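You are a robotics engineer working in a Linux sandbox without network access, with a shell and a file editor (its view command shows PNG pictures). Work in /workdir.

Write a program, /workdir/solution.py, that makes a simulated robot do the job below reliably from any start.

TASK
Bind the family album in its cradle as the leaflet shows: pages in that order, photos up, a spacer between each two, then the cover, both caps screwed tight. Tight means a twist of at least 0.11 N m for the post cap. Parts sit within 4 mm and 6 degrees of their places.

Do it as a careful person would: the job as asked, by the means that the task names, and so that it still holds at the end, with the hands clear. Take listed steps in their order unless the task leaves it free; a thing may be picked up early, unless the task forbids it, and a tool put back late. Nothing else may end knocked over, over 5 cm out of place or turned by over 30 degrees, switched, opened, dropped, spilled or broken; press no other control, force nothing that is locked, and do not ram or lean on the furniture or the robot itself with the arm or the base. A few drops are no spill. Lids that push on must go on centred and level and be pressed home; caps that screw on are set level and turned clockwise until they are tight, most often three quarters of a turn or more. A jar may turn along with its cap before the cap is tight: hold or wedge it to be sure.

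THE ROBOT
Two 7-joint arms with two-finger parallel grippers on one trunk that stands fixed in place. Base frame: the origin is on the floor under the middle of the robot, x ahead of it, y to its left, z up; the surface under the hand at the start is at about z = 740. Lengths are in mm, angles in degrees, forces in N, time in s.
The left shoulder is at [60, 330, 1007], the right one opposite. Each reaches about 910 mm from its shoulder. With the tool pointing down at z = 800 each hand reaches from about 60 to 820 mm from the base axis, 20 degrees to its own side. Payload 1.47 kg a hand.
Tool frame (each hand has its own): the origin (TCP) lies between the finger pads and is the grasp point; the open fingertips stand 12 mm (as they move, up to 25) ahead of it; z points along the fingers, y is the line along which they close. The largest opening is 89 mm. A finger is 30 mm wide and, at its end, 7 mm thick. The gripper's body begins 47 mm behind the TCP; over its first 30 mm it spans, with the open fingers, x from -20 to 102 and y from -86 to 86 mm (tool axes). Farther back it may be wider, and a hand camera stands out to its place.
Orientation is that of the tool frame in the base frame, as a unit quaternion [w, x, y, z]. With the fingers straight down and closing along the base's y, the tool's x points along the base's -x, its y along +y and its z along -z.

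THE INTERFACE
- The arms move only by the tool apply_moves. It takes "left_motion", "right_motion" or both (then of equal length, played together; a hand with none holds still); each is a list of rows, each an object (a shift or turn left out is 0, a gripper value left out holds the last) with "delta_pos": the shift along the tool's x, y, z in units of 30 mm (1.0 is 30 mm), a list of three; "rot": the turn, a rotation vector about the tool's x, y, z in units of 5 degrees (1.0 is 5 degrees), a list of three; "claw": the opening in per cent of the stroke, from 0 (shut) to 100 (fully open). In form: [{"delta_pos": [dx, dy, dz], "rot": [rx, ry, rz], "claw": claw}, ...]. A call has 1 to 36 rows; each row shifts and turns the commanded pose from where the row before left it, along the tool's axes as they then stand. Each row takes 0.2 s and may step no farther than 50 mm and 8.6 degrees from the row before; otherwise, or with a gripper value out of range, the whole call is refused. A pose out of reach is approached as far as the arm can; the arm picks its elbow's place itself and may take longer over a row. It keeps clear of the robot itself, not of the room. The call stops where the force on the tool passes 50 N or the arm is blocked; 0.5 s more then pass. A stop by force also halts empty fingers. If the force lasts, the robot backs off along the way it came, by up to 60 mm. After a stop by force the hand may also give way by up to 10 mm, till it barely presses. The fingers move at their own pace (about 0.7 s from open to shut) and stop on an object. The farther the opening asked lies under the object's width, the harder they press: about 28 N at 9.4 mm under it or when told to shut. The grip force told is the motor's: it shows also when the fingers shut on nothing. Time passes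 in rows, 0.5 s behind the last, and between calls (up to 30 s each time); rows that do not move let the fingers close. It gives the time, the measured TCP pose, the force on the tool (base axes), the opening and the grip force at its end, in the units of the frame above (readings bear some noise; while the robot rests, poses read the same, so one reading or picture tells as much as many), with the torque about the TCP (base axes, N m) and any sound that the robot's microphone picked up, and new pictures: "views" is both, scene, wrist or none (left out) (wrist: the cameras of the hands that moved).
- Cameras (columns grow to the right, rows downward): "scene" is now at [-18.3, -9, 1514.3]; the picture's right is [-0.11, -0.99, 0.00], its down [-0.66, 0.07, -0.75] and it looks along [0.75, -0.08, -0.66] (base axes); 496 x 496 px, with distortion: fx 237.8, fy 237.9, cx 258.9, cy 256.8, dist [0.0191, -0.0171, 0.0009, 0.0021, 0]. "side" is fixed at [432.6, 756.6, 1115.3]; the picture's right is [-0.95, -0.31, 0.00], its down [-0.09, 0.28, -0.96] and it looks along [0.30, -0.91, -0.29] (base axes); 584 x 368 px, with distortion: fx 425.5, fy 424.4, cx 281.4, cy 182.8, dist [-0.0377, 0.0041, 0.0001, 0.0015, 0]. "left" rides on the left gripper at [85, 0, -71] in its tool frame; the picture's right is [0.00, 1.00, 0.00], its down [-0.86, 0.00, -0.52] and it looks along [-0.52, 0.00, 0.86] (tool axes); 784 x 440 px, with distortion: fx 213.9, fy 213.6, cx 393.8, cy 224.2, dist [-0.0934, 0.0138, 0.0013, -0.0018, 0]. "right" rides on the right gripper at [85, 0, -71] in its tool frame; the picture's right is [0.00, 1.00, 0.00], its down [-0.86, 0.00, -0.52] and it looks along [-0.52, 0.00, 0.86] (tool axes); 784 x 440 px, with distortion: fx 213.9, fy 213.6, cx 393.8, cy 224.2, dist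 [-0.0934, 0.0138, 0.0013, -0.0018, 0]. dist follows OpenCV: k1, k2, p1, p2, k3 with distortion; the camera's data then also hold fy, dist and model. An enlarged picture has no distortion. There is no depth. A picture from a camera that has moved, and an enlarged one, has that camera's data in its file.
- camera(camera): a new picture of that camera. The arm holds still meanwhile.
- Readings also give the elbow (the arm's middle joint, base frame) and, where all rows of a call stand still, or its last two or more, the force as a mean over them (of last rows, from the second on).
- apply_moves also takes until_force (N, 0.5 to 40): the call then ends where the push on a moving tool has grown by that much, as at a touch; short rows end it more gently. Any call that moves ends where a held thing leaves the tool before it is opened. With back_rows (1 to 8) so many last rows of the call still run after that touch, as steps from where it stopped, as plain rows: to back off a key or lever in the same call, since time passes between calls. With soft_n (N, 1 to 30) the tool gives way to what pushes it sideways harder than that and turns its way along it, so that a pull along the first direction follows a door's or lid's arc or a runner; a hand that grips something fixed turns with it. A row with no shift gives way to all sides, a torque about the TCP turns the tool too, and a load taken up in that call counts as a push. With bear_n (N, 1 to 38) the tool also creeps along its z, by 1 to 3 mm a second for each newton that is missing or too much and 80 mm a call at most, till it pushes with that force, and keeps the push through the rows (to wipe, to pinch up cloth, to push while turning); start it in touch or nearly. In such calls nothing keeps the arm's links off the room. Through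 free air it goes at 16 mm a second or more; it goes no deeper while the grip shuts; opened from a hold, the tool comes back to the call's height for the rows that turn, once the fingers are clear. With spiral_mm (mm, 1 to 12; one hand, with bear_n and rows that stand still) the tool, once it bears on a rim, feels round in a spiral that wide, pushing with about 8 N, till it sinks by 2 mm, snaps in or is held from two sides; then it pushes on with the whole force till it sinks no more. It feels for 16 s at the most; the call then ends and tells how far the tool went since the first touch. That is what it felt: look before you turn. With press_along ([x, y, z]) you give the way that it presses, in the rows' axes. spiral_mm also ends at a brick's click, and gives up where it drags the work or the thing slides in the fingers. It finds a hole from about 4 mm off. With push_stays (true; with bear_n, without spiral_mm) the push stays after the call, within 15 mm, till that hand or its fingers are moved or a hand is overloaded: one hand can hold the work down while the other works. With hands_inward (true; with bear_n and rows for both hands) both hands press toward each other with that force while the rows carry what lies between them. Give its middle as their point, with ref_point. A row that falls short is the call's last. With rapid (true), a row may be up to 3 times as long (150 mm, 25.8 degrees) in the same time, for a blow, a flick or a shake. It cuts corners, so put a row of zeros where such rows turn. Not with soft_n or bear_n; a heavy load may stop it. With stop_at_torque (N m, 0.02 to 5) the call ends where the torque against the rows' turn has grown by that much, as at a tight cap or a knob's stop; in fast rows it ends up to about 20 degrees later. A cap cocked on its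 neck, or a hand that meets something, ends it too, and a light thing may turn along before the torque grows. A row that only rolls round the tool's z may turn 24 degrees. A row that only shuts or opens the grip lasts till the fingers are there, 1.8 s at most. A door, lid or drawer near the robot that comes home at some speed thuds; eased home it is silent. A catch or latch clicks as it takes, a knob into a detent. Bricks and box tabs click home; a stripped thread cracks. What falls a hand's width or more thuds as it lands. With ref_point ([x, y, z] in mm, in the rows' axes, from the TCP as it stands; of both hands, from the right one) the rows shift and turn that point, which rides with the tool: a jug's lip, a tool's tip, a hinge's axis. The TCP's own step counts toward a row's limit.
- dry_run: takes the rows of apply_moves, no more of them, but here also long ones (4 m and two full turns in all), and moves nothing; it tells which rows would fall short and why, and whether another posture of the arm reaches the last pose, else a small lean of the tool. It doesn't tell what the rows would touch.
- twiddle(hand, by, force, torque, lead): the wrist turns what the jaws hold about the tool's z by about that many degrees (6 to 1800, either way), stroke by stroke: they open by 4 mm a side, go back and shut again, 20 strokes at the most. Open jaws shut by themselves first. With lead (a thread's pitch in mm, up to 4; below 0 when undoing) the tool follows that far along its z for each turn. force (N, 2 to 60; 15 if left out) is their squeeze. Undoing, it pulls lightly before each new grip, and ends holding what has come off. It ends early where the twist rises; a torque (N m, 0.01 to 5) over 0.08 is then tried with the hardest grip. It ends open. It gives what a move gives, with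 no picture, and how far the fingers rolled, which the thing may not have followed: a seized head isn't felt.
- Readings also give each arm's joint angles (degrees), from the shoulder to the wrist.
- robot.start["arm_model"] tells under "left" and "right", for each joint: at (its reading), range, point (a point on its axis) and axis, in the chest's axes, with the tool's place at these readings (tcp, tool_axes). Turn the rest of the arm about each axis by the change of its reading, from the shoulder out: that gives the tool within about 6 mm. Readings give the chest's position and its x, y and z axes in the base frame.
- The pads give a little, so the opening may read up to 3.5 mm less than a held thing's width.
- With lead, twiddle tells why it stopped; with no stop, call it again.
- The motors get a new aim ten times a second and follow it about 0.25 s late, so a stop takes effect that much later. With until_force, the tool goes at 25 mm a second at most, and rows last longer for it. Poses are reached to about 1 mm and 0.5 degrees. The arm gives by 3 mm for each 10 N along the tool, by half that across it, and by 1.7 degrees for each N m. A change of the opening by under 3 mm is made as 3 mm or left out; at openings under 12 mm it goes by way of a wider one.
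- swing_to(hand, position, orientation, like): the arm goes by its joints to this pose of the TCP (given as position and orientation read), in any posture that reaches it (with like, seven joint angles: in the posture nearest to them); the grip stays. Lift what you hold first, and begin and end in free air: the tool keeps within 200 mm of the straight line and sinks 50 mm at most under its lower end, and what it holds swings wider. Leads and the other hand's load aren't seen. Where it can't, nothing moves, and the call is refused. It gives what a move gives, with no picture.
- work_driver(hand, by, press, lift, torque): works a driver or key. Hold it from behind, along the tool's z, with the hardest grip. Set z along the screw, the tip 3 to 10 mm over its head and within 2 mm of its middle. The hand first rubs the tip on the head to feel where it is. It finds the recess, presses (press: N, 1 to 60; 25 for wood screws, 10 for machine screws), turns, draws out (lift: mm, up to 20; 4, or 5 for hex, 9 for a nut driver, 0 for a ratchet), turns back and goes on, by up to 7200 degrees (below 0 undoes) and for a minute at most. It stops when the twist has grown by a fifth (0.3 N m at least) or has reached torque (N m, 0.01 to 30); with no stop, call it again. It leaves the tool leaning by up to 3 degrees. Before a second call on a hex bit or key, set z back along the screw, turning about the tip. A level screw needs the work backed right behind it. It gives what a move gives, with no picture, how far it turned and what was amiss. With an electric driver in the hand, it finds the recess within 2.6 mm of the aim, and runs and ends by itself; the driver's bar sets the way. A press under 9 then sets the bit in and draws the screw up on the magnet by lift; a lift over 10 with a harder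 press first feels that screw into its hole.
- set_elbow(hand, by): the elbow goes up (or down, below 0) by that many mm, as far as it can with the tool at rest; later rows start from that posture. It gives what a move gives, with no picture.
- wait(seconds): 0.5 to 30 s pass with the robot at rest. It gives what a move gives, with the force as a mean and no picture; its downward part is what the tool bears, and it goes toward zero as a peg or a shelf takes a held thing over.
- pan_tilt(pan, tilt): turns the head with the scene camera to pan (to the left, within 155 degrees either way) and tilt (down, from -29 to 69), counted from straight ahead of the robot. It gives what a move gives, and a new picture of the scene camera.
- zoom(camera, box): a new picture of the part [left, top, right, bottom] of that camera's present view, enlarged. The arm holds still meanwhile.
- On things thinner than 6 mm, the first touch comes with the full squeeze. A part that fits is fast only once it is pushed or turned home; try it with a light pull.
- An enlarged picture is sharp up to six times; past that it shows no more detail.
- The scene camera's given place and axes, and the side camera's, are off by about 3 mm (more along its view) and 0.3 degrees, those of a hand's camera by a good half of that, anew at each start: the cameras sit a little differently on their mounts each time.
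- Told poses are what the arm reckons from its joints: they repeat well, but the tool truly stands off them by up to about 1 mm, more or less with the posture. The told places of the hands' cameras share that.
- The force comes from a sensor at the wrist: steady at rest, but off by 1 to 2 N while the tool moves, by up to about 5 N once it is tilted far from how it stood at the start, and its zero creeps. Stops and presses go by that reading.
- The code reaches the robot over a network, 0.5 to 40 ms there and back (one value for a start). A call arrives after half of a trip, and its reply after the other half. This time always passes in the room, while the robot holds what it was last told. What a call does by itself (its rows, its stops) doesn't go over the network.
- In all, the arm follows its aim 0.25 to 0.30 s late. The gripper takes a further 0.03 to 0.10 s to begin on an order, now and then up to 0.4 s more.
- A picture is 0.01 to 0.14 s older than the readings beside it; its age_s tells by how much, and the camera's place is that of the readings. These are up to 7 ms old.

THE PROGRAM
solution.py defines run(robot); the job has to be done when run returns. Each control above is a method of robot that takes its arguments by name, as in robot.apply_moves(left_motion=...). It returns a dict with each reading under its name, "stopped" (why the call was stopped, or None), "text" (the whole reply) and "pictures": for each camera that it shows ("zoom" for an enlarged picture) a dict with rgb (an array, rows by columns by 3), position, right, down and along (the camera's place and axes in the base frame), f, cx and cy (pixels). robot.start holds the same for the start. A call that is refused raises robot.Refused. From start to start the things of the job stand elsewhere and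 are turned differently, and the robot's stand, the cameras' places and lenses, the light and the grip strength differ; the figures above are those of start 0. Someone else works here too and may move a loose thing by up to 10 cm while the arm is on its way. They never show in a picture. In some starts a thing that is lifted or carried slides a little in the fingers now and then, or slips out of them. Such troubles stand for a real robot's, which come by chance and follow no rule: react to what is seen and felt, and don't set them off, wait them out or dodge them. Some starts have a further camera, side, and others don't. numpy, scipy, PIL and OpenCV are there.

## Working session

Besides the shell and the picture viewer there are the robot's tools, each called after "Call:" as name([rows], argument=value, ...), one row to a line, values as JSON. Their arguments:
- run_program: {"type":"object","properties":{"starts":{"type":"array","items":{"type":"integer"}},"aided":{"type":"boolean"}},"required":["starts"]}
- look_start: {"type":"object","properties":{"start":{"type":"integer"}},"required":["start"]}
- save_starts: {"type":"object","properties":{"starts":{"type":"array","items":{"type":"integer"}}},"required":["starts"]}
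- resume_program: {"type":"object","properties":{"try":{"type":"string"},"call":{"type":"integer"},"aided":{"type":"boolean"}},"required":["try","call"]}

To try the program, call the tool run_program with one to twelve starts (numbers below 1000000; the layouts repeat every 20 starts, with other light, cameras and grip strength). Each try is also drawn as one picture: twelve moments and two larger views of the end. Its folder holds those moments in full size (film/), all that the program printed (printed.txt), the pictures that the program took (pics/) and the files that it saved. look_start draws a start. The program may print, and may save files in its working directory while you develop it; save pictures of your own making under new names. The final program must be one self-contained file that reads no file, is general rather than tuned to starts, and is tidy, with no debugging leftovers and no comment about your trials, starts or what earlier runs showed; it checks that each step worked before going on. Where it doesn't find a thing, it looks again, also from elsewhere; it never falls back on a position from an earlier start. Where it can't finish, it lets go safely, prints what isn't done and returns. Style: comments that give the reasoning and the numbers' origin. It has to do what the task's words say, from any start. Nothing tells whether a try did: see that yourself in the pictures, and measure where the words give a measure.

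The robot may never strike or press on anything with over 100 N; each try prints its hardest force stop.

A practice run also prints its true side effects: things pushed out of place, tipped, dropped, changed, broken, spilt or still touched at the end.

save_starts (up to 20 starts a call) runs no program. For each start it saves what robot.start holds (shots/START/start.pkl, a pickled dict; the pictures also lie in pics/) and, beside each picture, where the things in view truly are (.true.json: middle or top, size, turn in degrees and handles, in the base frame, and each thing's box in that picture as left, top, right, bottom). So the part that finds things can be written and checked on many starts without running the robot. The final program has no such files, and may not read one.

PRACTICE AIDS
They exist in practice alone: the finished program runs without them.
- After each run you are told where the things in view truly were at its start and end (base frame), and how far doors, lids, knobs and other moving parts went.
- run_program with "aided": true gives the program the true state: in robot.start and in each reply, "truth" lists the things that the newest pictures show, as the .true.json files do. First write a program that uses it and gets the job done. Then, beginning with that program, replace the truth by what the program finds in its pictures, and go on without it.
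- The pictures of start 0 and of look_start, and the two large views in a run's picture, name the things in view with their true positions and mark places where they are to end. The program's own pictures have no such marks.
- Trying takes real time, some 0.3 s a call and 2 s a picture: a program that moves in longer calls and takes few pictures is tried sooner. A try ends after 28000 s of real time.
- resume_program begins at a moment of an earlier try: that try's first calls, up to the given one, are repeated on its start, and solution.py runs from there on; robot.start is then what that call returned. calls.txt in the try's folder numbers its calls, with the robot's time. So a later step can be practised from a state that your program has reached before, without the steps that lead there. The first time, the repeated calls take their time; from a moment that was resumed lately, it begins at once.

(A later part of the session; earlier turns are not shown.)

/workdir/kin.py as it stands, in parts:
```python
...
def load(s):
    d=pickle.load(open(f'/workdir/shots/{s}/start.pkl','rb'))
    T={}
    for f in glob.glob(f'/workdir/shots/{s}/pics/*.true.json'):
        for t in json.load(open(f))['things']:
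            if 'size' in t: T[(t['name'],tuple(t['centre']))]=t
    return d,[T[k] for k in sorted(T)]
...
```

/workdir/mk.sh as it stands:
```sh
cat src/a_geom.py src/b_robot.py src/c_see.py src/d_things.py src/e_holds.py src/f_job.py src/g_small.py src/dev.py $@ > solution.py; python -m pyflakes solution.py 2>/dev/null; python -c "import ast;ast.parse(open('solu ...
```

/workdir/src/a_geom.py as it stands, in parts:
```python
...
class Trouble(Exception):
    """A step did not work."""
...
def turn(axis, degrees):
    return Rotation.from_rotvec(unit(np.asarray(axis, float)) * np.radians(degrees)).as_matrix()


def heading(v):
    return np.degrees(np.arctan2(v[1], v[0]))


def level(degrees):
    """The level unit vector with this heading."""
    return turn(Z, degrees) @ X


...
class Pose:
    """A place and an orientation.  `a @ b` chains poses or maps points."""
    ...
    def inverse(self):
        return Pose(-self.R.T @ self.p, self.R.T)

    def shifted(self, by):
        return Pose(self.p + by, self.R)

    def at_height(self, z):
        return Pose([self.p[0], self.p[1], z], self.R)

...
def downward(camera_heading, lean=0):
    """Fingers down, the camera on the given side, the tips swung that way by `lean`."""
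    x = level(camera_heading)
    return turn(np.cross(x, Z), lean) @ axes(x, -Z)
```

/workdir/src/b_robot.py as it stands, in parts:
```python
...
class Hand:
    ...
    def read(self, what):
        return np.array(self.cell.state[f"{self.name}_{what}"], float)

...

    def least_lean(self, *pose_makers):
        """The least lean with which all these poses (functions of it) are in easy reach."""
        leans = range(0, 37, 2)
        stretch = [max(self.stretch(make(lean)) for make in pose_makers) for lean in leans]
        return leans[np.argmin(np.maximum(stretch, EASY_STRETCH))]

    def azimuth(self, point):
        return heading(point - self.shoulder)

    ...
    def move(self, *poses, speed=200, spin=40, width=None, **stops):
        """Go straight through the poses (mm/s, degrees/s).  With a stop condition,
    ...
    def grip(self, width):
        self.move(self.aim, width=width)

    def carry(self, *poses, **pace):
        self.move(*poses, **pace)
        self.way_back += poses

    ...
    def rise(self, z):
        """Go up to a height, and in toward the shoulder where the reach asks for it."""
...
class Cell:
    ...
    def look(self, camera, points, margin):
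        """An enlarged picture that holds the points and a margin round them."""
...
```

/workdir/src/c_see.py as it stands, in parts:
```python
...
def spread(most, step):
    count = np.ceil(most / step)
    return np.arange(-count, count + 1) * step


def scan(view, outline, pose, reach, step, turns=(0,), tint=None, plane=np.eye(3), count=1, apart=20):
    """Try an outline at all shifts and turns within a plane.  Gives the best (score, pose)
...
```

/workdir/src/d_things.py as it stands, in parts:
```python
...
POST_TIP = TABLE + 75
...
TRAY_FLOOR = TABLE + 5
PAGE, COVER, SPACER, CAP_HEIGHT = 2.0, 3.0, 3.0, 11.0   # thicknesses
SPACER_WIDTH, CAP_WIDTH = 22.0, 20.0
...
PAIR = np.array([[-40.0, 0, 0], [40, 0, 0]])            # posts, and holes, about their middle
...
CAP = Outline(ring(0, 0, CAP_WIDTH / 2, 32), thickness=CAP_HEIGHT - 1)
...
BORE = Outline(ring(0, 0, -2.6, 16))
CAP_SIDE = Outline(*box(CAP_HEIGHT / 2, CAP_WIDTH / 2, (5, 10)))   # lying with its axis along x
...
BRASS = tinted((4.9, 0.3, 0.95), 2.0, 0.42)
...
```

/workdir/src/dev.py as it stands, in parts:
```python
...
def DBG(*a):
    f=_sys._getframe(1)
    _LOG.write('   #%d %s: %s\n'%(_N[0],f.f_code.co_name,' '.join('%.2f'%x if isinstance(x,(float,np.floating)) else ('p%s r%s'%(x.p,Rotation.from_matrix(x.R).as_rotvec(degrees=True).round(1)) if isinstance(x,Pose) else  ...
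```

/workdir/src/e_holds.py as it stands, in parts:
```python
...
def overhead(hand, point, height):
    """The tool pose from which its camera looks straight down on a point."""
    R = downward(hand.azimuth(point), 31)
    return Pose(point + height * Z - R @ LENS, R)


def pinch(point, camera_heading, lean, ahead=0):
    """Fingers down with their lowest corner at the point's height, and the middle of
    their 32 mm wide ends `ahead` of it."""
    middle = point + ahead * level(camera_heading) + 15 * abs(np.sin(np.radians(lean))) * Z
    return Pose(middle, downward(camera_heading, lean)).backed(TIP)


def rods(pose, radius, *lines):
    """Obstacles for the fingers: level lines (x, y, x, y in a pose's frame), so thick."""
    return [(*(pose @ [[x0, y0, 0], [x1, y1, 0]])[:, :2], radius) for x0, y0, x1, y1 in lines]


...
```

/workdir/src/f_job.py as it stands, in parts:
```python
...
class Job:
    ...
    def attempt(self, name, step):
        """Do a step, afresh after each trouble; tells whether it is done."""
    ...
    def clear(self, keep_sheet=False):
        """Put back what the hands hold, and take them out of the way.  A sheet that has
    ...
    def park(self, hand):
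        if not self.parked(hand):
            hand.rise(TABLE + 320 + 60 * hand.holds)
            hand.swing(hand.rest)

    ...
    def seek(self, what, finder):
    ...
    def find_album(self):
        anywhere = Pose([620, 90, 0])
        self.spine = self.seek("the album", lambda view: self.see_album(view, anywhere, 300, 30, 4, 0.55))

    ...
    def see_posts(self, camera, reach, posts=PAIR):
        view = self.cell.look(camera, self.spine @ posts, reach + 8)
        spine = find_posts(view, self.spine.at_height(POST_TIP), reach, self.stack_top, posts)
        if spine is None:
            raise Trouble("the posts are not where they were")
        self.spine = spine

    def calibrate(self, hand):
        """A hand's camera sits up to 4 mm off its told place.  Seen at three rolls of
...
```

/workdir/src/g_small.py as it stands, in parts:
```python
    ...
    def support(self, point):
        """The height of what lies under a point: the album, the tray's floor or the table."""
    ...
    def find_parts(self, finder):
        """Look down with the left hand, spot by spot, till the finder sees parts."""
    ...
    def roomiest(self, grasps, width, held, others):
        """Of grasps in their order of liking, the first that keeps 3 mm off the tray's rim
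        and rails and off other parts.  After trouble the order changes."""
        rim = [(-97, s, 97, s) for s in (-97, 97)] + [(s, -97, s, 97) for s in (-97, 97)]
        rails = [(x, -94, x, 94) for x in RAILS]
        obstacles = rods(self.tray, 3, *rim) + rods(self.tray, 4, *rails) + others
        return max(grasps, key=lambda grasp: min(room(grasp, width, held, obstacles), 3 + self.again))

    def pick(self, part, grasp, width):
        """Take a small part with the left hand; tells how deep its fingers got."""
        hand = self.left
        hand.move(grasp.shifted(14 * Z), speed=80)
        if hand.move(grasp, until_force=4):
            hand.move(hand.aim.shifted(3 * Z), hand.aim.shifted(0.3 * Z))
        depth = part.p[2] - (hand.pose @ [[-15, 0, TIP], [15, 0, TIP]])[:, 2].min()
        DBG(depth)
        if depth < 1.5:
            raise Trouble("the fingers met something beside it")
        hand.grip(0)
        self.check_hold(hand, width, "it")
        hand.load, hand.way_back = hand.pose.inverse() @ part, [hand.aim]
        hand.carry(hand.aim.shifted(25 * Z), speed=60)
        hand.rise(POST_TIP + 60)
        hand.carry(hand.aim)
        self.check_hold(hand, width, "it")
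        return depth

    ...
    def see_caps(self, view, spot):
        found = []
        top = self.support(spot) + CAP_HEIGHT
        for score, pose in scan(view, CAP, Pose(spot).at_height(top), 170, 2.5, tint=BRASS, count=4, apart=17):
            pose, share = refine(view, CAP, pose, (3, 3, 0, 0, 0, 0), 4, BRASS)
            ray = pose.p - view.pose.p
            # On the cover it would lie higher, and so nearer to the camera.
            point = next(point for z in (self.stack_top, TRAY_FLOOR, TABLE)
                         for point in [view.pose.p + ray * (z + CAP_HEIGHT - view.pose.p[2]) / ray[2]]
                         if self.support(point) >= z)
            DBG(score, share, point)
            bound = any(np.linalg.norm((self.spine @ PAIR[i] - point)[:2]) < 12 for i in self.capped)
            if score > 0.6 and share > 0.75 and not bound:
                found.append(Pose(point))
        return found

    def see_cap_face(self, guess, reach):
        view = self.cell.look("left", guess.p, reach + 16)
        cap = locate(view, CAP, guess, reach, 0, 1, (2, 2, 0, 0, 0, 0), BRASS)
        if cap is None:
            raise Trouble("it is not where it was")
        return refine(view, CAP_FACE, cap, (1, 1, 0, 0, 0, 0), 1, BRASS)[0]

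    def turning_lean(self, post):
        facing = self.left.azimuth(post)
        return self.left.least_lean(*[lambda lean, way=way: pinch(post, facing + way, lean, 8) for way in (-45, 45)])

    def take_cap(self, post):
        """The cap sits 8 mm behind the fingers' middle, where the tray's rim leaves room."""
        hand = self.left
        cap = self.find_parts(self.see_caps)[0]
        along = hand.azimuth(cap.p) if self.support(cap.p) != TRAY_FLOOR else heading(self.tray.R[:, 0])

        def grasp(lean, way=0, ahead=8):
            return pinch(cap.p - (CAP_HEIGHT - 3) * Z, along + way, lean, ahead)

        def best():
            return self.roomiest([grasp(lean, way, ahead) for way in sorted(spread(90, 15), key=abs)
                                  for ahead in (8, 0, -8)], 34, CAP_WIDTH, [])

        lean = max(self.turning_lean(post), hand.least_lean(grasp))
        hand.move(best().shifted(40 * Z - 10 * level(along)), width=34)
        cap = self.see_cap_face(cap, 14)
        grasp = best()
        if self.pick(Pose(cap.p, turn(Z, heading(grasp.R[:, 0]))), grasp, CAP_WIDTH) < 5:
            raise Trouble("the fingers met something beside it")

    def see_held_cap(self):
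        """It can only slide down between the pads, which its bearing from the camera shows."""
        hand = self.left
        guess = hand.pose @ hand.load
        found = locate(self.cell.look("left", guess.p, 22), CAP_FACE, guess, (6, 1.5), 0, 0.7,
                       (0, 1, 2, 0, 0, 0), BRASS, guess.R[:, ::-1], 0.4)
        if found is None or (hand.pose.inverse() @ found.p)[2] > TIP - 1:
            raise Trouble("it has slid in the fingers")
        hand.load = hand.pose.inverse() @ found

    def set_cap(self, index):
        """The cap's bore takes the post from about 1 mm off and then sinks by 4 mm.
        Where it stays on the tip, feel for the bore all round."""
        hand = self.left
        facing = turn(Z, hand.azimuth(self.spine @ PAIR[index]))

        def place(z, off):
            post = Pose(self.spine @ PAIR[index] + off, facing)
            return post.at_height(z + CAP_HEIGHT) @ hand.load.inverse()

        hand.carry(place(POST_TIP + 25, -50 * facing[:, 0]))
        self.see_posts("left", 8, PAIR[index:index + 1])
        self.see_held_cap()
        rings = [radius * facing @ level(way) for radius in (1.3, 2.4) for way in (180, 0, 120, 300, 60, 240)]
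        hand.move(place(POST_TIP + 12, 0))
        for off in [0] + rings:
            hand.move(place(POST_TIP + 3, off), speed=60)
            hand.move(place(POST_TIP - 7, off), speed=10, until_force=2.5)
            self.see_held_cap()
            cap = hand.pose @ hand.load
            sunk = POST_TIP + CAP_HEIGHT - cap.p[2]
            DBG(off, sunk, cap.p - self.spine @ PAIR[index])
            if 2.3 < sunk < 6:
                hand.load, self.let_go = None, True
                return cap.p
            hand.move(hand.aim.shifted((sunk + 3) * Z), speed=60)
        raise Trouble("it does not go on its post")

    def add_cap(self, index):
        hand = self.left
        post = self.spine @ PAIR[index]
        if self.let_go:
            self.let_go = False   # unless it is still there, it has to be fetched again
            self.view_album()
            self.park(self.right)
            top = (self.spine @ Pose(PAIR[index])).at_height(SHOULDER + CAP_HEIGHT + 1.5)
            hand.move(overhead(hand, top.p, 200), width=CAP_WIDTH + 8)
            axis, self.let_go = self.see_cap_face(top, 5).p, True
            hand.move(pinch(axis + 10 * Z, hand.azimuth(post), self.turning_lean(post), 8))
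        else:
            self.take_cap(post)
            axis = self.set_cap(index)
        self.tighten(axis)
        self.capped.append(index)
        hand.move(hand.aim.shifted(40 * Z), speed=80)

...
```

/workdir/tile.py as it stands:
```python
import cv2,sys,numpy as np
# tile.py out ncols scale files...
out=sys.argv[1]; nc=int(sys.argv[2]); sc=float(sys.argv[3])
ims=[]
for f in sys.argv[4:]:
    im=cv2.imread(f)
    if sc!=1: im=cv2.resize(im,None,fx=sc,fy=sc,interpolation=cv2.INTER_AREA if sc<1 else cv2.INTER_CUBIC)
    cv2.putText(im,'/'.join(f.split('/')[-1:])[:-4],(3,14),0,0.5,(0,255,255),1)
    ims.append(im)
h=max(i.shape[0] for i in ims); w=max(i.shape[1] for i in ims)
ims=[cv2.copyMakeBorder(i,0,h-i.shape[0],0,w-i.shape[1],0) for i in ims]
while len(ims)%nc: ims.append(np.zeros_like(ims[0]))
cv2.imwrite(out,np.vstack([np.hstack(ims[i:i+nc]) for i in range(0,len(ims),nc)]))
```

```bash
cd /workdir && python - <<'EOF'
def sub(f,a,b,n=1):
    s=open('src/'+f).read(); assert s.count(a)>=1,(f,a); assert n==0 or s.count(a)==n,(f,a,s.count(a)); open('src/'+f,'w').write(s.replace(a,b))
def between(f,a,b,new):
    s=open('src/'+f).read(); i=s.index(a); j=s.index(b,i); open('src/'+f,'w').write(s[:i]+new+s[j:])
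G='g_small.py'
sub('b_robot.py','def least_lean(self, *pose_makers):','def least_lean(self, *pose_makers, least=0):')
sub('b_robot.py','leans = range(0, 37, 2)','leans = range(least, 37, 2)')
sub(G,'if score > 0.6 and share > 0.75 and not bound:','if score > 0.45 and share > 0.75 and not bound:')
between(G,'    def take_cap(self','    def see_held_cap','''    def find_upright_cap(self):
        """A cap that stands bore down, and the other one as an obstacle.  From above, one
        that has fallen shows its bore or its oblong side; it is tipped on till it stands."""
        hand = self.left
        for _ in range(6):
            cap, *others = self.find_parts(self.see_caps)
            others = [rod for other in others for rod in rods(other, CAP_WIDTH / 2, (0, 0, 0, 0))]
            hand.move(overhead(hand, cap.p, 200))
            view = self.cell.look("left", cap.p, 30)
            round_, face = scan(view, CAP, cap, 8, 0.7, tint=BRASS)[0]
            oblong, side = scan(view, CAP_SIDE, cap, 8, 1, spread(90, 5), BRASS)[0]
            bore = scan(view, BORE, face, 1, 0.5)[0][0]
            DBG(round_, oblong, bore, face, side)
            if max(round_, oblong) < 0.4:
                raise Trouble("it has moved")
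            if oblong > round_:
                self.tumble(side, (0, 180, 90, -90), others, lying=True)
            elif bore > 0.45:
                self.tumble(Pose(face.p, self.tray.R), sorted(spread(90, 15), key=abs), others)
            else:
                return face, others
        raise Trouble("it does not come to stand bore down")

    def tumble(self, cap, ways, others, lying=False):
        """Take a cap, tip it forward by 75 degrees (its balance is at 61) and set it down on
        the tray's free floor.  One that lies wedged is taken by its faces and only moved."""
        hand = self.left
        foot = cap.at_height(self.support(cap.p) + 0.5).p
        facing = hand.azimuth(foot)
        ways = [way for way in np.add(ways, heading(cap.R[:, 0])) if level(way) @ level(facing) > -0.5]

        def grasp(way, ahead):
            lean = hand.least_lean(lambda lean: pinch(foot, way, lean, ahead), least=-10)
            return pinch(foot, way, lean, ahead)

        best = self.roomiest([grasp(way, ahead) for way in ways for ahead in (6, 12, 0, -12)],
                             32, CAP_HEIGHT if lying else CAP_WIDTH, others)
        hand.move(best.shifted(50 * Z), width=32)
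        by_faces = lying and abs(best.R[:, 1] @ cap.R[:, 0]) > 0.7
        self.pick(cap, best, CAP_HEIGHT if by_faces else CAP_WIDTH)
        middle = best.inverse() @ (foot + ((CAP_WIDTH if lying else CAP_HEIGHT) / 2 - 0.5) * Z)
        spots = self.tray.at_height(TRAY_FLOOR + 11.5) @ [[-52, y, 0] for y in (0, 45, -45)]
        spot = max(spots, key=lambda spot: min([60] + [np.linalg.norm(spot[:2] - rod[0]) for rod in others]))
        tipped = downward(heading(self.tray.R[:, 0]), 65)
        place = Pose(spot - tipped @ middle, tipped)
        hand.carry(place.shifted(80 * Z), place.shifted(25 * Z))
        hand.move(place, until_force=3)
        hand.load = None
        hand.grip(hand.width + 8)
        hand.move(hand.aim.shifted(45 * Z), overhead(hand, spot, 260), speed=120)
        self.park(hand)

    def take_cap(self, post):
        """The cap sits 8 mm behind the fingers' middle, where there is room for that."""
        hand = self.left
        cap, others = self.find_upright_cap()
        along = hand.azimuth(cap.p) if self.support(cap.p) != TRAY_FLOOR else heading(self.tray.R[:, 0])

        def grasp(lean, way=0, ahead=8):
            return pinch(cap.p - (CAP_HEIGHT - 3) * Z, along + way, lean, ahead)

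        def best():
            return self.roomiest([grasp(lean, way, ahead) for way in sorted(spread(90, 15), key=abs)
                                  for ahead in (8, 11, 0, -8, -11)], 32, CAP_WIDTH, others)

        lean = max(self.turning_lean(post), hand.least_lean(grasp))
        hand.move(best().shifted(40 * Z - 10 * level(along)), width=32)
        cap = self.see_cap_face(cap, 8)
        grasp = best()
        if self.pick(Pose(cap.p, turn(Z, heading(grasp.R[:, 0]))), grasp, CAP_WIDTH) < 5:
            raise Trouble("the fingers met something beside it")

''')
between(G,'    def set_cap(self','    def add_cap','''    def set_cap(self, index):
        """The cap's bore takes the post from about 1 mm off and then sinks by 2.5 to 4.5 mm.
        A first touch beside the bore tells the tip's height; then feel for the bore."""
        hand = self.left
        facing = turn(Z, hand.azimuth(self.spine @ PAIR[index]))

        def place(z, off):
            post = Pose(self.spine @ PAIR[index] + facing @ off, facing)
            return post.at_height(z + CAP_HEIGHT) @ hand.load.inverse()

        def touch(off):
            """Where the cap's top comes to rest."""
            hand.move(hand.aim.at_height(place(POST_TIP + 4, off).p[2]), place(POST_TIP + 3, off), speed=60)
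            hand.move(place(POST_TIP - 7, off), speed=10, until_force=2.5)
            self.see_held_cap()
            return (hand.pose @ hand.load).p

        hand.carry(place(POST_TIP + 25, -50 * X))
        self.see_posts("left", 8, PAIR[index:index + 1])
        self.see_held_cap()
        hand.move(place(POST_TIP + 12, 5.5 * Y))
        on_tip = touch(5.5 * Y)[2]   # off toward a pad, where the push cannot tilt it
        DBG(on_tip - POST_TIP - CAP_HEIGHT)
        if abs(on_tip - POST_TIP - CAP_HEIGHT) > 3:
            raise Trouble("its post is not where it was seen")
        rings = [radius * level(way) for radius in (1.3, 2.4) for way in (180, 0, 120, 300, 60, 240)]
        for off in [0 * X] + rings:
            cap = touch(off - 0.6 * X)   # the view from beyond the post errs about so much
            DBG(off, on_tip - cap[2], cap - self.spine @ PAIR[index])
            if 1.5 < on_tip - cap[2] < 6:
                hand.load, self.let_go = None, True
                return cap
        raise Trouble("it does not go on its post")

''')
sub(G,'''        hand.carry(hand.aim.shifted(25 * Z), speed=60)
        hand.rise(POST_TIP + 60)
        hand.carry(hand.aim)
''','''        hand.carry(hand.aim.shifted(25 * Z), speed=60)
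        hand.rise(POST_TIP + 60)
        hand.way_back.append(hand.aim)
''')
EOF
cat > src/x6.py <<'EOF'

def run(robot):
    job=Job(robot); hand=job.left; self=job
    job.tray=job.seek('tray',job.see_tray); job.find_album(); job.calibrate(hand)
    # tip one cap over on purpose, then let the program stand it up again
    caps=job.find_parts(job.see_caps)
    cap=max(caps,key=lambda c:c.p[1]); other=min(caps,key=lambda c:c.p[1])
    job.tumble(Pose(cap.p,job.tray.R),[0],rods(other,10,(0,0,0,0)))
    see=job.see_caps
    job.see_caps=lambda v,s: sorted(see(v,s),key=lambda c:-np.linalg.norm(c.p-other.p))
    job.attempt('cap',lambda:job.add_cap(1))
    job.clear()
EOF
sh mk.sh src/x6.py
```

```text
(no output)
```

Call:
run_program(starts=[7,13,1], aided=true)

```text
start 7: the program ran to its end; ended at 291 s after 171 calls; force stops 0; side effects: none; picture: runs/035_start7/film.png
truly, at the start (base frame, mm): album page middle [605.0, -192.0, 840.0], turned 7.0 degrees; spacer strip middle [678.0, 436.0, 756.0], turned -101.0 degrees; album page middle [689.0, -183.0, 840.0], turned 7.0 degrees; spacer strip middle [668.0, 382.0, 756.0], turned -101.0 degrees; album page middle [563.0, -197.0, 840.0], turned 7.0 degrees; spacer strip middle [658.0, 328.0, 756.0], turned -101.0 degrees; album page middle [648.0, -187.0, 840.0], turned 7.0 degrees; album cover middle [724.0, -178.0, 840.0], turned -174.0 degrees; post cap middle [587.0, 441.0, 750.0], turned 64.0 degrees; post cap middle [564.0, 379.0, 750.0], turned -120.0 degrees; album back middle [660.0, 120.0, 800.0], turned -90.0 degrees; binding cradle middle [660.0, 120.0, 765.0], turned -90.0 degrees; page rack middle [641.0, -188.0, 758.0], turned -83.0 degrees; binding tray middle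 [646.0, 386.0, 747.0], turned -101.0 degrees
truly, at the end (base frame, mm): album page middle [605.0, -192.0, 840.0], turned 7.0 degrees; spacer strip middle [678.0, 426.0, 756.0], turned -101.0 degrees; album page middle [689.0, -183.0, 840.0], turned 7.0 degrees; spacer strip middle [668.0, 382.0, 756.0], turned -101.0 degrees; album page middle [563.0, -197.0, 840.0], turned 7.0 degrees; spacer strip middle [658.0, 328.0, 756.0], turned -101.0 degrees; album page middle [648.0, -187.0, 840.0], turned 7.0 degrees; album cover middle [724.0, -178.0, 840.0], turned -174.0 degrees; post cap middle [608.0, 440.0, 755.0], turned 80.0 degrees; post cap middle [700.0, 198.0, 813.0], turned -117.0 degrees
truly, parts that move: brown carton left bottom flap turns from 90 (shut) to 0 (open) degrees: 0 at the start, 0 to 0 on the way, 0 at the end

start 13: the program ran to its end; ended at 269 s after 155 calls; force stops 0; side effects: none; picture: runs/035_start13/film.png
truly, at the start (base frame, mm): album page middle [627.0, -202.0, 840.0], turned 3.0 degrees; spacer strip middle [784.0, 367.0, 756.0], turned -114.0 degrees; album page middle [711.0, -198.0, 840.0], turned 3.0 degrees; spacer strip middle [762.0, 316.0, 756.0], turned -114.0 degrees; album page middle [585.0, -204.0, 840.0], turned 3.0 degrees; spacer strip middle [740.0, 266.0, 756.0], turned -114.0 degrees; album page middle [670.0, -200.0, 840.0], turned 3.0 degrees; album cover middle [746.0, -196.0, 840.0], turned -178.0 degrees; post cap middle [693.0, 385.0, 750.0], turned 66.0 degrees; post cap middle [665.0, 321.0, 750.0], turned 66.0 degrees; page rack middle [663.0, -200.0, 758.0], turned -87.0 degrees
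truly, at the end (base frame, mm): album page middle [627.0, -202.0, 840.0], turned 3.0 degrees; spacer strip middle [788.0, 368.0, 756.0], turned -100.0 degrees; album page middle [711.0, -198.0, 840.0], turned 3.0 degrees; spacer strip middle [762.0, 316.0, 756.0], turned -114.0 degrees; album page middle [585.0, -204.0, 840.0], turned 3.0 degrees; spacer strip middle [740.0, 266.0, 756.0], turned -114.0 degrees; album page middle [670.0, -200.0, 840.0], turned 3.0 degrees; album cover middle [746.0, -196.0, 840.0], turned -178.0 degrees; post cap middle [750.0, 149.0, 813.0], turned 52.0 degrees; post cap middle [666.0, 321.0, 750.0], turned 66.0 degrees

start 1: the program ran to its end; ended at 294 s after 177 calls; force stops 0; side effects: none; picture: runs/035_start1/film.png
truly, at the start (base frame, mm): album page middle [492.0, -317.0, 840.0], turned -5.0 degrees; spacer strip middle [559.0, 284.0, 756.0], turned -94.0 degrees; album page middle [576.0, -324.0, 840.0], turned -5.0 degrees; spacer strip middle [555.0, 229.0, 756.0], turned -94.0 degrees; album page middle [451.0, -313.0, 840.0], turned -5.0 degrees; spacer strip middle [551.0, 174.0, 756.0], turned -94.0 degrees; album page middle [536.0, -321.0, 840.0], turned -5.0 degrees; album cover middle [612.0, -327.0, 840.0], turned 174.0 degrees; post cap middle [468.0, 271.0, 750.0], turned 86.0 degrees; post cap middle [463.0, 201.0, 750.0], turned 86.0 degrees; page rack middle [529.0, -320.0, 758.0], turned -95.0 degrees; album back middle [560.0, -30.0, 800.0], turned -90.0 degrees; binding cradle middle [560.0, -30.0, 765.0], turned -90.0 degrees; binding tray middle [533.0, 231.0, 747.0], turned -94.0 degrees; checked napkin middle [709.0, -633.0, 760.0], its own corners [[637.0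, -584.0, 741.0], [678.0, -693.0, 741.0], [677.0, -669.0, 778.0], [765.0, -512.0, 743.0]], 22% lying open
truly, at the end (base frame, mm): album page middle [492.0, -317.0, 840.0], turned -5.0 degrees; spacer strip middle [558.0, 286.0, 756.0], turned -93.0 degrees; album page middle [576.0, -324.0, 840.0], turned -5.0 degrees; spacer strip middle [556.0, 228.0, 756.0], turned -91.0 degrees; album page middle [451.0, -313.0, 840.0], turned -5.0 degrees; spacer strip middle [551.0, 174.0, 756.0], turned -94.0 degrees; album page middle [536.0, -321.0, 840.0], turned -5.0 degrees; album cover middle [612.0, -327.0, 840.0], turned 174.0 degrees; post cap middle [483.0, 259.0, 750.0], turned 134.0 degrees; post cap middle [601.0, 48.0, 813.0], turned 63.0 degrees; page rack middle [529.0, -320.0, 758.0], turned -95.0 degrees
cap: the left hand did not get to [500. 276. 780.]: stopped in row 1 (left hand): the held thing left the tool; the commanded pose is now the measured one
cap: the left hand did not get to [495. 266. 779.]: stopped in row 1 (left hand): the held thing left the tool; the commanded pose is now the measured one
```

```bash
cd /workdir && for s in 7 13 1; do echo == $s; grep -E "#.*(find_upright|pick|set_cap|TROUBLE)|until|stopped|tumble" runs/035_start$s/log.txt | sed 's/<find_upright_cap:[0-9]*//; s/ T\[[^]]*\]//' | cut -c1-175; done | head -130; python tile.py v/tum.png 5 0.36 $(ls runs/035_start*/*.jpg | grep -E "find_upright")
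```

```text
== 7
22 t36 l tumble:1320<run:1497 p[596.9, 438.8, 822.8] q[-22, 32, 14, 97, -13, 62, -13] F[-0.2, -0.2, -0.4] w31.6 g0   
23 t37 l pick:1163<tumble:1322 p[596.3, 438.9, 785.8] q[-22, 35, 14, 98, -14, 57, -12] F[0.0, 0.0, -0.1] w31.6 g0   
24 t38 l pick:1164<tumble:1322 p[597.3, 439.0, 772.2] q[-21, 37, 13, 98, -14, 56, -12] F[0.1, 0.1, -0.1] w31.6 g0   
   #6 pick: 10.05
25 t39 l pick:1170<tumble:1322 p[597.4, 438.8, 772.7] q[-21, 37, 13, 98, -14, 56, -12] F[0.2, -0.8, 1.4] w19.0 g28   
28 t44 l carry:249<tumble:1328 p[586.2, 444.1, 796.6] q[-94, 90, 74, 144, 14, -42, -105] F[0.7, 0.0, -0.1] w19.0 g28   
29 t46 l tumble:1329<run:1497 p[585.6, 444.3, 771.7] q[-94, 93, 70, 142, 10, -41, -106] F[0.7, -0.1, -0.1] w19.0 g28   
30 t47 l tumble:1331<run:1497 p[585.6, 444.4, 771.9] q[-94, 93, 70, 142, 10, -41, -106] F[0.8, -0.2, 0.2] w26.9 g0   
31 t50 l tumble:1332<run:1497 p[567.8, 434.3, 911.9] q[-70, 50, 90, 117, 97, -57, -114] F[0.0, -0.3, -0.2] w26.9 g0   
   #8 find_upright_cap: 0.37 0.88 0.47 p[597.7  442.02 756.  ] r[0. 0. 0.] p[601.3  440.32 756.  ] r[  0.   0. -10.]
39 t64 l tumble:1320 p[610.6, 439.4, 821.3] q[-25, 35, 18, 93, -15, 64, -11] F[0.0, 0.0, -0.1] w32.0 g0   
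40 t66 l pick:1163<tumble:1322 p[611.1, 438.7, 786.6] q[-24, 38, 17, 94, -16, 60, -10] F[0.1, 0.0, 0.0] w32.0 g0   
41 t68 l pick:1164<tumble:1322 p[611.4, 438.5, 777.1] q[-24, 39, 17, 94, -16, 59, -10] F[-0.6, -0.3, 0.8] w32.0 g0  stopped in row 1 (left hand): the force on the tool changed
42 t68 l pick:1165<tumble:1322 p[611.2, 438.7, 777.2] q[-24, 39, 17, 94, -16, 59, -10] F[-0.3, -0.1, 0.2] w32.0 g0   
   #8 pick: 5.04
43 t70 l pick:1170<tumble:1322 p[611.2, 439.0, 777.6] q[-24, 39, 17, 94, -16, 59, -10] F[-0.2, 0.6, 1.0] w19.0 g28   
46 t76 l carry:249<tumble:1328 p[589.0, 443.6, 795.6] q[-89, 78, 65, 144, -2, -40, -82] F[0.7, 0.0, 0.1] w19.0 g28   
47 t78 l tumble:1329 p[589.6, 443.0, 771.6] q[-88, 83, 63, 142, -5, -40, -84] F[0.6, -0.6, 2.0] w19.0 g29   
48 t79 l tumble:1331 p[589.7, 444.0, 770.4] q[-88, 83, 63, 142, -5, -40, -84] F[0.6, -0.1, 0.3] w26.9 g0   
49 t82 l tumble:1332 p[567.4, 434.3, 911.4] q[-30, -1, 19, 142, 1, 8, 0] F[0.1, -0.3, -0.1] w26.9 g0   
   #10 find_upright_cap: 0.91 0.50 0.91 p[605.86 439.62 756.  ] r[0. 0. 0.] p[608.56 439.32 756.  ] r[0. 0. 0.]
57 t92 l tumble:1320 p[616.5, 437.8, 822.7] q[-25, 36, 19, 91, -16, 64, -11] F[-0.2, -0.3, 0.3] w32.3 g0   
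58 t94 l pick:1163<tumble:1322 p[615.4, 437.1, 785.6] q[-24, 39, 18, 93, -17, 60, -10] F[0.0, 0.1, 0.0] w32.3 g0   
59 t95 l pick:1164<tumble:1322 p[616.1, 437.6, 778.8] q[-24, 40, 18, 93, -17, 59, -10] F[0.0, 0.0, 0.7] w32.3 g1  stopped in row 1 (left hand): the force on the tool changed b
60 t96 l pick:1165<tumble:1322 p[615.8, 437.5, 778.8] q[-24, 40, 18, 93, -17, 59, -10] F[-0.4, -0.2, 0.7] w32.3 g0   
   #10 pick: 3.45
61 t97 l pick:1170<tumble:1322 p[615.8, 437.7, 779.2] q[-24, 40, 18, 93, -17, 59, -10] F[-0.4, 0.9, 1.6] w19.0 g28   
64 t103 l carry:249<tumble:1328 p[585.8, 444.7, 796.5] q[-90, 78, 66, 144, -2, -39, -82] F[0.6, 0.0, 0.2] w19.0 g28   
65 t104 l tumble:1329 p[585.7, 445.3, 771.6] q[-89, 83, 63, 142, -4, -40, -85] F[0.4, 0.2, 1.7] w19.0 g28   
66 t105 l tumble:1331 p[585.7, 445.3, 771.6] q[-89, 83, 63, 142, -4, -40, -85] F[0.6, 0.2, 0.3] w26.5 g0   
67 t108 l tumble:1332 p[567.6, 434.6, 912.4] q[-31, -1, 20, 142, 2, 8, -2] F[0.1, -0.4, 0.1] w26.5 g0   
   #12 find_upright_cap: 0.40 0.89 0.47 p[604.13 440.62 756.  ] r[0. 0. 0.] p[607.73 440.32 756.  ] r[  0.   0. -10.]
75 t120 l tumble:1320 p[617.0, 439.0, 821.0] q[-26, 36, 20, 91, -16, 64, -10] F[0.1, 0.3, 0.1] w32.3 g0   
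76 t121 l pick:1163<tumble:1322 p[617.2, 438.6, 785.4] q[-25, 40, 19, 92, -17, 60, -9] F[-0.1, 0.1, 0.1] w32.3 g0   
77 t122 l pick:1164<tumble:1322 p[617.5, 439.1, 771.8] q[-25, 41, 18, 92, -18, 59, -9] F[0.2, 0.2, 0.1] w32.3 g0   
   #12 pick: 10.40
78 t123 l pick:1170<tumble:1322 p[617.5, 439.4, 772.1] q[-25, 41, 18, 92, -18, 59, -9] F[0.1, 0.8, 1.1] w22.1 g28   
81 t128 l carry:249<tumble:1328 p[589.8, 443.4, 795.6] q[-87, 75, 62, 143, -7, -40, -75] F[0.9, -0.1, 0.4] w22.1 g28   
82 t129 l tumble:1329 p[590.2, 443.3, 770.2] q[-86, 79, 59, 141, -11, -41, -76] F[0.8, -0.2, 0.3] w22.1 g28   
83 t130 l tumble:1331 p[590.2, 443.3, 770.2] q[-86, 79, 59, 141, -11, -41, -76] F[0.9, -0.2, 0.5] w30.9 g0   
84 t133 l tumble:1332 p[567.9, 433.8, 912.1] q[-35, -1, 24, 141, 1, 8, -1] F[0.2, -0.4, -0.2] w30.9 g0   
   #14 find_upright_cap: 0.85 0.52 0.01 p[563.84 378.6  756.  ] r[0. 0. 0.] p[563.84 379.3  756.  ] r[  0.   0. -80.]
   #15 pick: 8.10
104 t154 l touch:1378<set_cap:1386 p[707.5, 202.1, 846.5] q[-5, 47, 25, 72, -20, 65, 10] F[0.2, -0.3, 0.2] w19.0 g28  stopped in row 3 (left hand): the force on the tool chang
   #18 set_cap: 0.82
107 t157 l touch:1378<set_cap:1392 p[706.6, 196.8, 841.9] q[-4, 48, 25, 72, -20, 65, 10] F[0.2, -0.2, 0.4] w19.0 g28  stopped in row 5 (left hand): the force on the tool chang
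   #19 set_cap: [0. 0. 0.] 4.42 [-0.18  0.33  7.41]
160 t276 l tighten:1437<add_cap:1413 p[704.4, 203.7, 815.0] q[2, 47, 14, 75, -11, 59, 63] F[0.0, 0.0, 0.4] w19.0 g28  stopped in row 2 (left hand): the torque grew by the amou
164 t280 l tighten:1437<add_cap:1413 p[705.9, 204.4, 815.6] q[2, 47, 13, 74, -11, 60, 62] F[0.1, 0.1, 0.6] w19.0 g28  stopped in row 2 (left hand): the torque grew by the amou
== 13
22 t36 l tumble:1320<run:1497 p[703.6, 380.1, 821.4] q[-11, 53, 15, 62, -16, 76, -20] F[-0.1, -0.4, -0.1] w31.9 g0   
23 t38 l pick:1163<tumble:1322 p[703.7, 380.2, 785.0] q[-11, 56, 14, 63, -17, 72, -19] F[-0.2, 0.1, 0.1] w31.9 g0   
24 t39 l pick:1164<tumble:1322 p[703.0, 380.2, 772.2] q[-11, 56, 14, 64, -17, 70, -19] F[-0.1, -0.1, 0.3] w31.9 g0  stopped in row 1 (left hand): the force on the tool changed
25 t40 l pick:1165<tumble:1322 p[703.5, 380.5, 772.5] q[-11, 56, 14, 64, -17, 70, -19] F[-0.2, -0.1, 0.1] w31.9 g0   
   #6 pick: 9.71
26 t41 l pick:1170<tumble:1322 p[703.5, 380.4, 773.0] q[-11, 56, 14, 64, -17, 71, -19] F[0.2, 0.2, 0.8] w20.0 g28   
29 t46 l carry:249<tumble:1328 p[696.7, 395.9, 797.0] q[-71, 76, 63, 122, -8, -22, -73] F[0.7, 1.3, -0.1] w20.0 g28   
30 t48 l tumble:1329<run:1497 p[696.3, 395.3, 772.5] q[-70, 80, 62, 120, -10, -23, -74] F[0.9, 0.5, 1.2] w20.0 g28   
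31 t49 l tumble:1331<run:1497 p[696.5, 395.3, 771.3] q[-70, 80, 62, 120, -10, -23, -74] F[0.6, 0.9, 0.0] w27.9 g0   
32 t51 l tumble:1332<run:1497 p[676.3, 385.4, 912.1] q[13, 17, -18, 119, 15, 14, -11] F[0.3, 0.2, -0.3] w27.9 g0   
   #8 find_upright_cap: 0.36 0.78 0.57 p[710.38 389.7  756.  ] r[0. 0. 0.] p[711.18 389.   756.  ] r[  0.   0. -25.]
40 t62 l tumble:1320 p[720.6, 384.8, 822.7] q[-10, 58, 14, 51, -16, 80, -22] F[-0.2, 0.0, -0.1] w31.7 g0   
41 t64 l pick:1163<tumble:1322 p[719.9, 385.0, 786.8] q[-10, 60, 13, 54, -17, 76, -22] F[-0.4, 0.0, -0.1] w31.7 g0   
42 t65 l pick:1164<tumble:1322 p[720.3, 385.0, 777.8] q[-10, 61, 13, 54, -17, 75, -22] F[-0.2, 0.0, 0.6] w31.7 g0  stopped in row 1 (left hand): the force on the tool changed 
43 t66 l pick:1165<tumble:1322 p[720.2, 385.1, 777.9] q[-10, 61, 13, 54, -17, 75, -22] F[-0.5, 0.0, 0.4] w31.7 g0   
   #8 pick: 4.32
44 t67 l pick:1170<tumble:1322 p[720.4, 385.3, 778.5] q[-10, 61, 13, 54, -17, 75, -22] F[-0.1, 0.6, 1.5] w19.6 g27   
47 t72 l carry:249<tumble:1328 p[699.3, 392.2, 795.1] q[-70, 76, 63, 121, -8, -22, -72] F[0.6, 1.0, -0.2] w19.6 g28   
48 t74 l tumble:1329 p[699.1, 392.1, 772.8] q[-70, 80, 62, 120, -10, -23, -73] F[0.3, 1.0, 0.4] w19.6 g28  stopped in row 1 (left hand): the force on the tool changed by as mu
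49 t75 l tumble:1331 p[699.1, 392.1, 772.8] q[-70, 80, 62, 120, -10, -23, -73] F[0.6, 1.1, 0.0] w27.5 g0   
50 t77 l tumble:1332 p[675.8, 384.2, 912.6] q[14, 17, -18, 119, 16, 14, -11] F[0.3, 0.2, -0.7] w27.5 g0   
   #10 find_upright_cap: 0.88 0.52 0.90 p[714.16 383.09 756.  ] r[0. 0. 0.] p[716.86 383.09 756.  ] r[ 0.  0. 15.]
58 t91 l tumble:1320 p[723.0, 379.8, 820.7] q[-11, 57, 15, 55, -16, 77, -19] F[-0.2, -0.1, 0.2] w31.7 g0   
59 t92 l pick:1163<tumble:1322 p[722.5, 379.8, 784.9] q[-11, 59, 15, 57, -17, 73, -19] F[-0.2, 0.2, 0.1] w31.7 g0   
60 t94 l pick:1164<tumble:1322 p[722.6, 380.4, 779.0] q[-11, 60, 15, 57, -17, 72, -19] F[-0.7, 0.0, 0.9] w31.7 g0  stopped in row 1 (left hand): the force on the tool changed 
61 t94 l pick:1165<tumble:1322 p[722.7, 379.8, 778.9] q[-11, 60, 15, 57, -17, 72, -19] F[-0.8, 0.1, 0.7] w31.7 g0   
   #10 pick: 2.95
62 t95 l pick:1170<tumble:1322 p[722.7, 379.9, 779.4] q[-11, 60, 15, 57, -17, 72, -19] F[-0.2, 0.6, 1.2] w19.6 g28   
65 t101 l carry:249<tumble:1328 p[696.1, 393.1, 796.8] q[-70, 75, 62, 122, -11, -24, -68] F[0.6, 1.0, -0.4] w19.6 g28   
66 t103 l tumble:1329 p[696.2, 392.4, 775.1] q[-70, 79, 60, 120, -13, -24, -69] F[0.8, 1.1, 0.5] w19.6 g28  stopped in row 1 (left hand): the force on the tool changed by as m
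67 t104 l tumble:1331 p[696.1, 392.4, 775.0] q[-70, 79, 60, 120, -13, -24, -69] F[0.7, 1.1, -0.1] w27.3 g0   
68 t107 l tumble:1332 p[675.2, 384.5, 910.5] q[11, 17, -16, 120, 14, 14, -11] F[0.3, 0.3, -0.1] w27.3 g0   
   #12 find_upright_cap: 0.77 0.39 0.01 p[705.09 392.01 756.  ] r[0. 0. 0.] p[705.09 390.31 756.  ] r[  0.   0. -80.]
   #13 pick: 8.54
88 t129 l touch:1378<set_cap:1386 p[756.0, 152.0, 843.5] q[5, 56, 18, 56, -16, 64, 6] F[0.1, 0.2, 0.5] w19.6 g27  stopped in row 3 (left hand): the force on the tool changed b
   #16 set_cap: 0.20
91 t132 l touch:1378<set_cap:1392 p[754.1, 146.6, 838.9] q[6, 56, 18, 57, -16, 63, 7] F[0.3, 0.0, 0.6] w19.6 g28  stopped in row 5 (left hand): the force on the tool changed b
   #17 set_cap: [0. 0. 0.] 4.07 [-0.58  0.1   7.13]
144 t255 l tighten:1437<add_cap:1413 p[753.8, 151.1, 817.1] q[14, 59, 5, 52, -10, 65, 59] F[-1.4, 1.3, 0.7] w19.1 g28  stopped in row 3 (left hand): the torque grew by the amo
148 t259 l tighten:1437<add_cap:1413 p[754.2, 150.9, 817.0] q[14, 59, 5, 52, -10, 65, 57] F[-1.9, 0.5, 1.3] w19.1 g28  stopped in row 3 (left hand): the torque grew by the amo
== 1
22 t38 l tumble:1320<run:1497 p[478.8, 270.6, 822.0] q[-24, 13, 32, 128, -8, 52, 8] F[-0.1, 0.2, -0.3] w31.4 g0   
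23 t39 l pick:1163<tumble:1322 p[478.1, 271.0, 785.7] q[-22, 18, 30, 129, -11, 46, 11] F[0.1, 0.3, 0.1] w31.4 g0   
24 t40 l pick:1164<tumble:1322 p[478.5, 270.5, 772.1] q[-21, 20, 29, 129, -13, 44, 12] F[-0.2, 0.0, 0.6] w31.4 g0   
   #6 pick: 10.12
25 t42 l pick:1170<tumble:1322 p[478.6, 270.7, 772.4] q[-21, 20, 29, 129, -13, 44, 12] F[0.0, 0.6, 1.0] w20.0 g28   
28 t47 l carry:249<tumble:1328 p[467.9, 282.2, 797.0] q[26, 48, -16, 162, 4, -93, 15] F[-0.3, 0.6, -0.6] w20.0 g28   
29 t48 l tumble:1329<run:1497 p[468.5, 281.9, 771.7] q[29, 56, -18, 158, 6, -95, 20] F[-0.4, 0.4, -0.3] w20.0 g28   
30 t49 l tumble:1331<run:1497 p[468.6, 281.8, 771.9] q[29, 56, -18, 158, 6, -95, 20] F[0.0, 0.4, -0.1] w28.1 g0   
31 t52 l tumble:1332<run:1497 p[449.4, 284.2, 911.4] q[-14, -28, 29, 163, 40, 14, -29] F[0.0, 0.1, -0.1] w28.1 g0   
   #8 find_upright_cap: 0.42 0.86 0.58 p[481.2  281.44 756.  ] r[0. 0. 0.] p[484.4  281.14 756.  ] r[ 0.  0. -5.]
39 t61 l tumble:1320 p[494.3, 280.7, 822.2] q[-33, 17, 40, 124, -13, 53, 11] F[0.3, 0.0, 0.0] w31.4 g0   
40 t62 l pick:1163<tumble:1322 p[493.9, 279.5, 785.2] q[-30, 22, 38, 125, -18, 48, 14] F[0.1, 0.5, 0.0] w31.4 g0   
41 t64 l pick:1164<tumble:1322 p[493.8, 280.2, 777.8] q[-30, 23, 37, 125, -18, 48, 15] F[-0.2, 0.4, 1.0] w31.4 g0  stopped in row 1 (left hand): the force on the tool changed 
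42 t65 l pick:1165<tumble:1322 p[494.7, 280.1, 777.8] q[-30, 23, 37, 125, -18, 48, 15] F[-0.4, 0.7, 1.1] w31.4 g0   
   #8 pick: 4.44
43 t66 l pick:1170<tumble:1322 p[494.7, 280.2, 778.3] q[-30, 23, 37, 125, -18, 48, 15] F[-0.1, 0.8, 1.1] w19.6 g28   
46 t71 l carry:249<tumble:1328 p[474.5, 280.6, 795.6] q[23, 48, -13, 161, 4, -92, 12] F[-0.1, 0.3, -0.6] w19.6 g28   
47 t73 l tumble:1329 p[473.9, 280.7, 773.5] q[22, 53, -12, 158, 5, -94, 13] F[-0.6, 0.3, 0.0] w19.6 g28  stopped in row 1 (left hand): the force on the tool changed by as much
48 t74 l tumble:1331 p[473.9, 280.7, 773.5] q[22, 53, -12, 158, 5, -94, 13] F[-0.3, 0.1, -0.2] w27.4 g0   
49 t76 l tumble:1332 p[451.6, 283.9, 912.0] q[-8, -26, 21, 164, 30, 12, -21] F[0.1, 0.3, -0.5] w27.4 g0   
   #10 find_upright_cap: 0.90 0.52 0.93 p[490.52 277.87 756.  ] r[0. 0. 0.] p[492.92 276.87 756.  ] r[ 0.  0. -5.]
57 t86 l tumble:1320 p[500.8, 277.9, 822.1] q[-29, 18, 37, 123, -13, 54, 11] F[0.4, 0.3, -0.3] w31.4 g0   
58 t88 l pick:1163<tumble:1322 p[500.5, 276.1, 785.4] q[-27, 23, 35, 124, -16, 49, 14] F[0.2, 0.0, -0.2] w31.4 g0   
59 t89 l pick:1164<tumble:1322 p[500.5, 276.3, 779.8] q[-27, 23, 34, 124, -17, 48, 14] F[-0.1, 0.0, 0.7] w31.4 g0  stopped in row 1 (left hand): the force on the tool changed 
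60 t90 l pick:1165<tumble:1322 p[500.4, 276.4, 779.8] q[-27, 23, 34, 124, -17, 48, 14] F[-0.3, 0.3, 0.6] w31.4 g0   
   #10 pick: 2.42
61 t91 l pick:1170<tumble:1322 p[500.2, 277.5, 779.8] q[-27, 23, 34, 124, -17, 48, 14] F[0.1, 0.3, -0.2] w0.0 g23  stopped in row 1 (left hand): the held thing left the tool; 
   #10 attempt: TROUBLE cap the left hand did not get to [500. 276. 780.]: stopped in row 1 (left hand): the held thing left the tool; the commanded pose is now the measured o
   #14 find_upright_cap: 0.83 0.45 0.90 p[484.88 266.9  756.  ] r[0. 0. 0.] p[481.88 266.9  756.  ] r[0. 0. 5.]
79 t117 l tumble:1320 p[495.4, 266.4, 821.6] q[-29, 17, 39, 124, -13, 53, 13] F[0.1, 0.4, 0.0] w31.8 g0   
80 t118 l pick:1163<tumble:1322 p[495.0, 266.0, 785.6] q[-27, 22, 36, 125, -17, 48, 15] F[0.3, 0.4, -0.1] w31.8 g0   
81 t120 l pick:1164<tumble:1322 p[494.7, 266.2, 778.4] q[-26, 23, 35, 125, -17, 48, 16] F[-0.2, 0.5, 1.1] w31.8 g0  stopped in row 1 (left hand): the force on the tool changed
82 t121 l pick:1165<tumble:1322 p[494.6, 266.2, 778.6] q[-26, 23, 35, 125, -17, 48, 16] F[0.1, 0.3, -0.1] w31.8 g0   
   #14 pick: 3.64
83 t122 l pick:1170<tumble:1322 p[495.5, 266.1, 780.3] q[-27, 23, 35, 125, -17, 48, 16] F[0.2, 0.6, 3.4] w0.0 g23  stopped in row 1 (left hand): the held thing left the tool; 
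   #14 attempt: TROUBLE cap the left hand did not get to [495. 266. 779.]: stopped in row 1 (left hand): the held thing left the tool; the commanded pose is now the measured o
   #17 find_upright_cap: 0.86 0.44 0.01 p[463.46 201.1  756.  ] r[0. 0. 0.] p[462.36 200.8  756.  ] r[0. 0. 0.]
   #18 pick: 8.20
```

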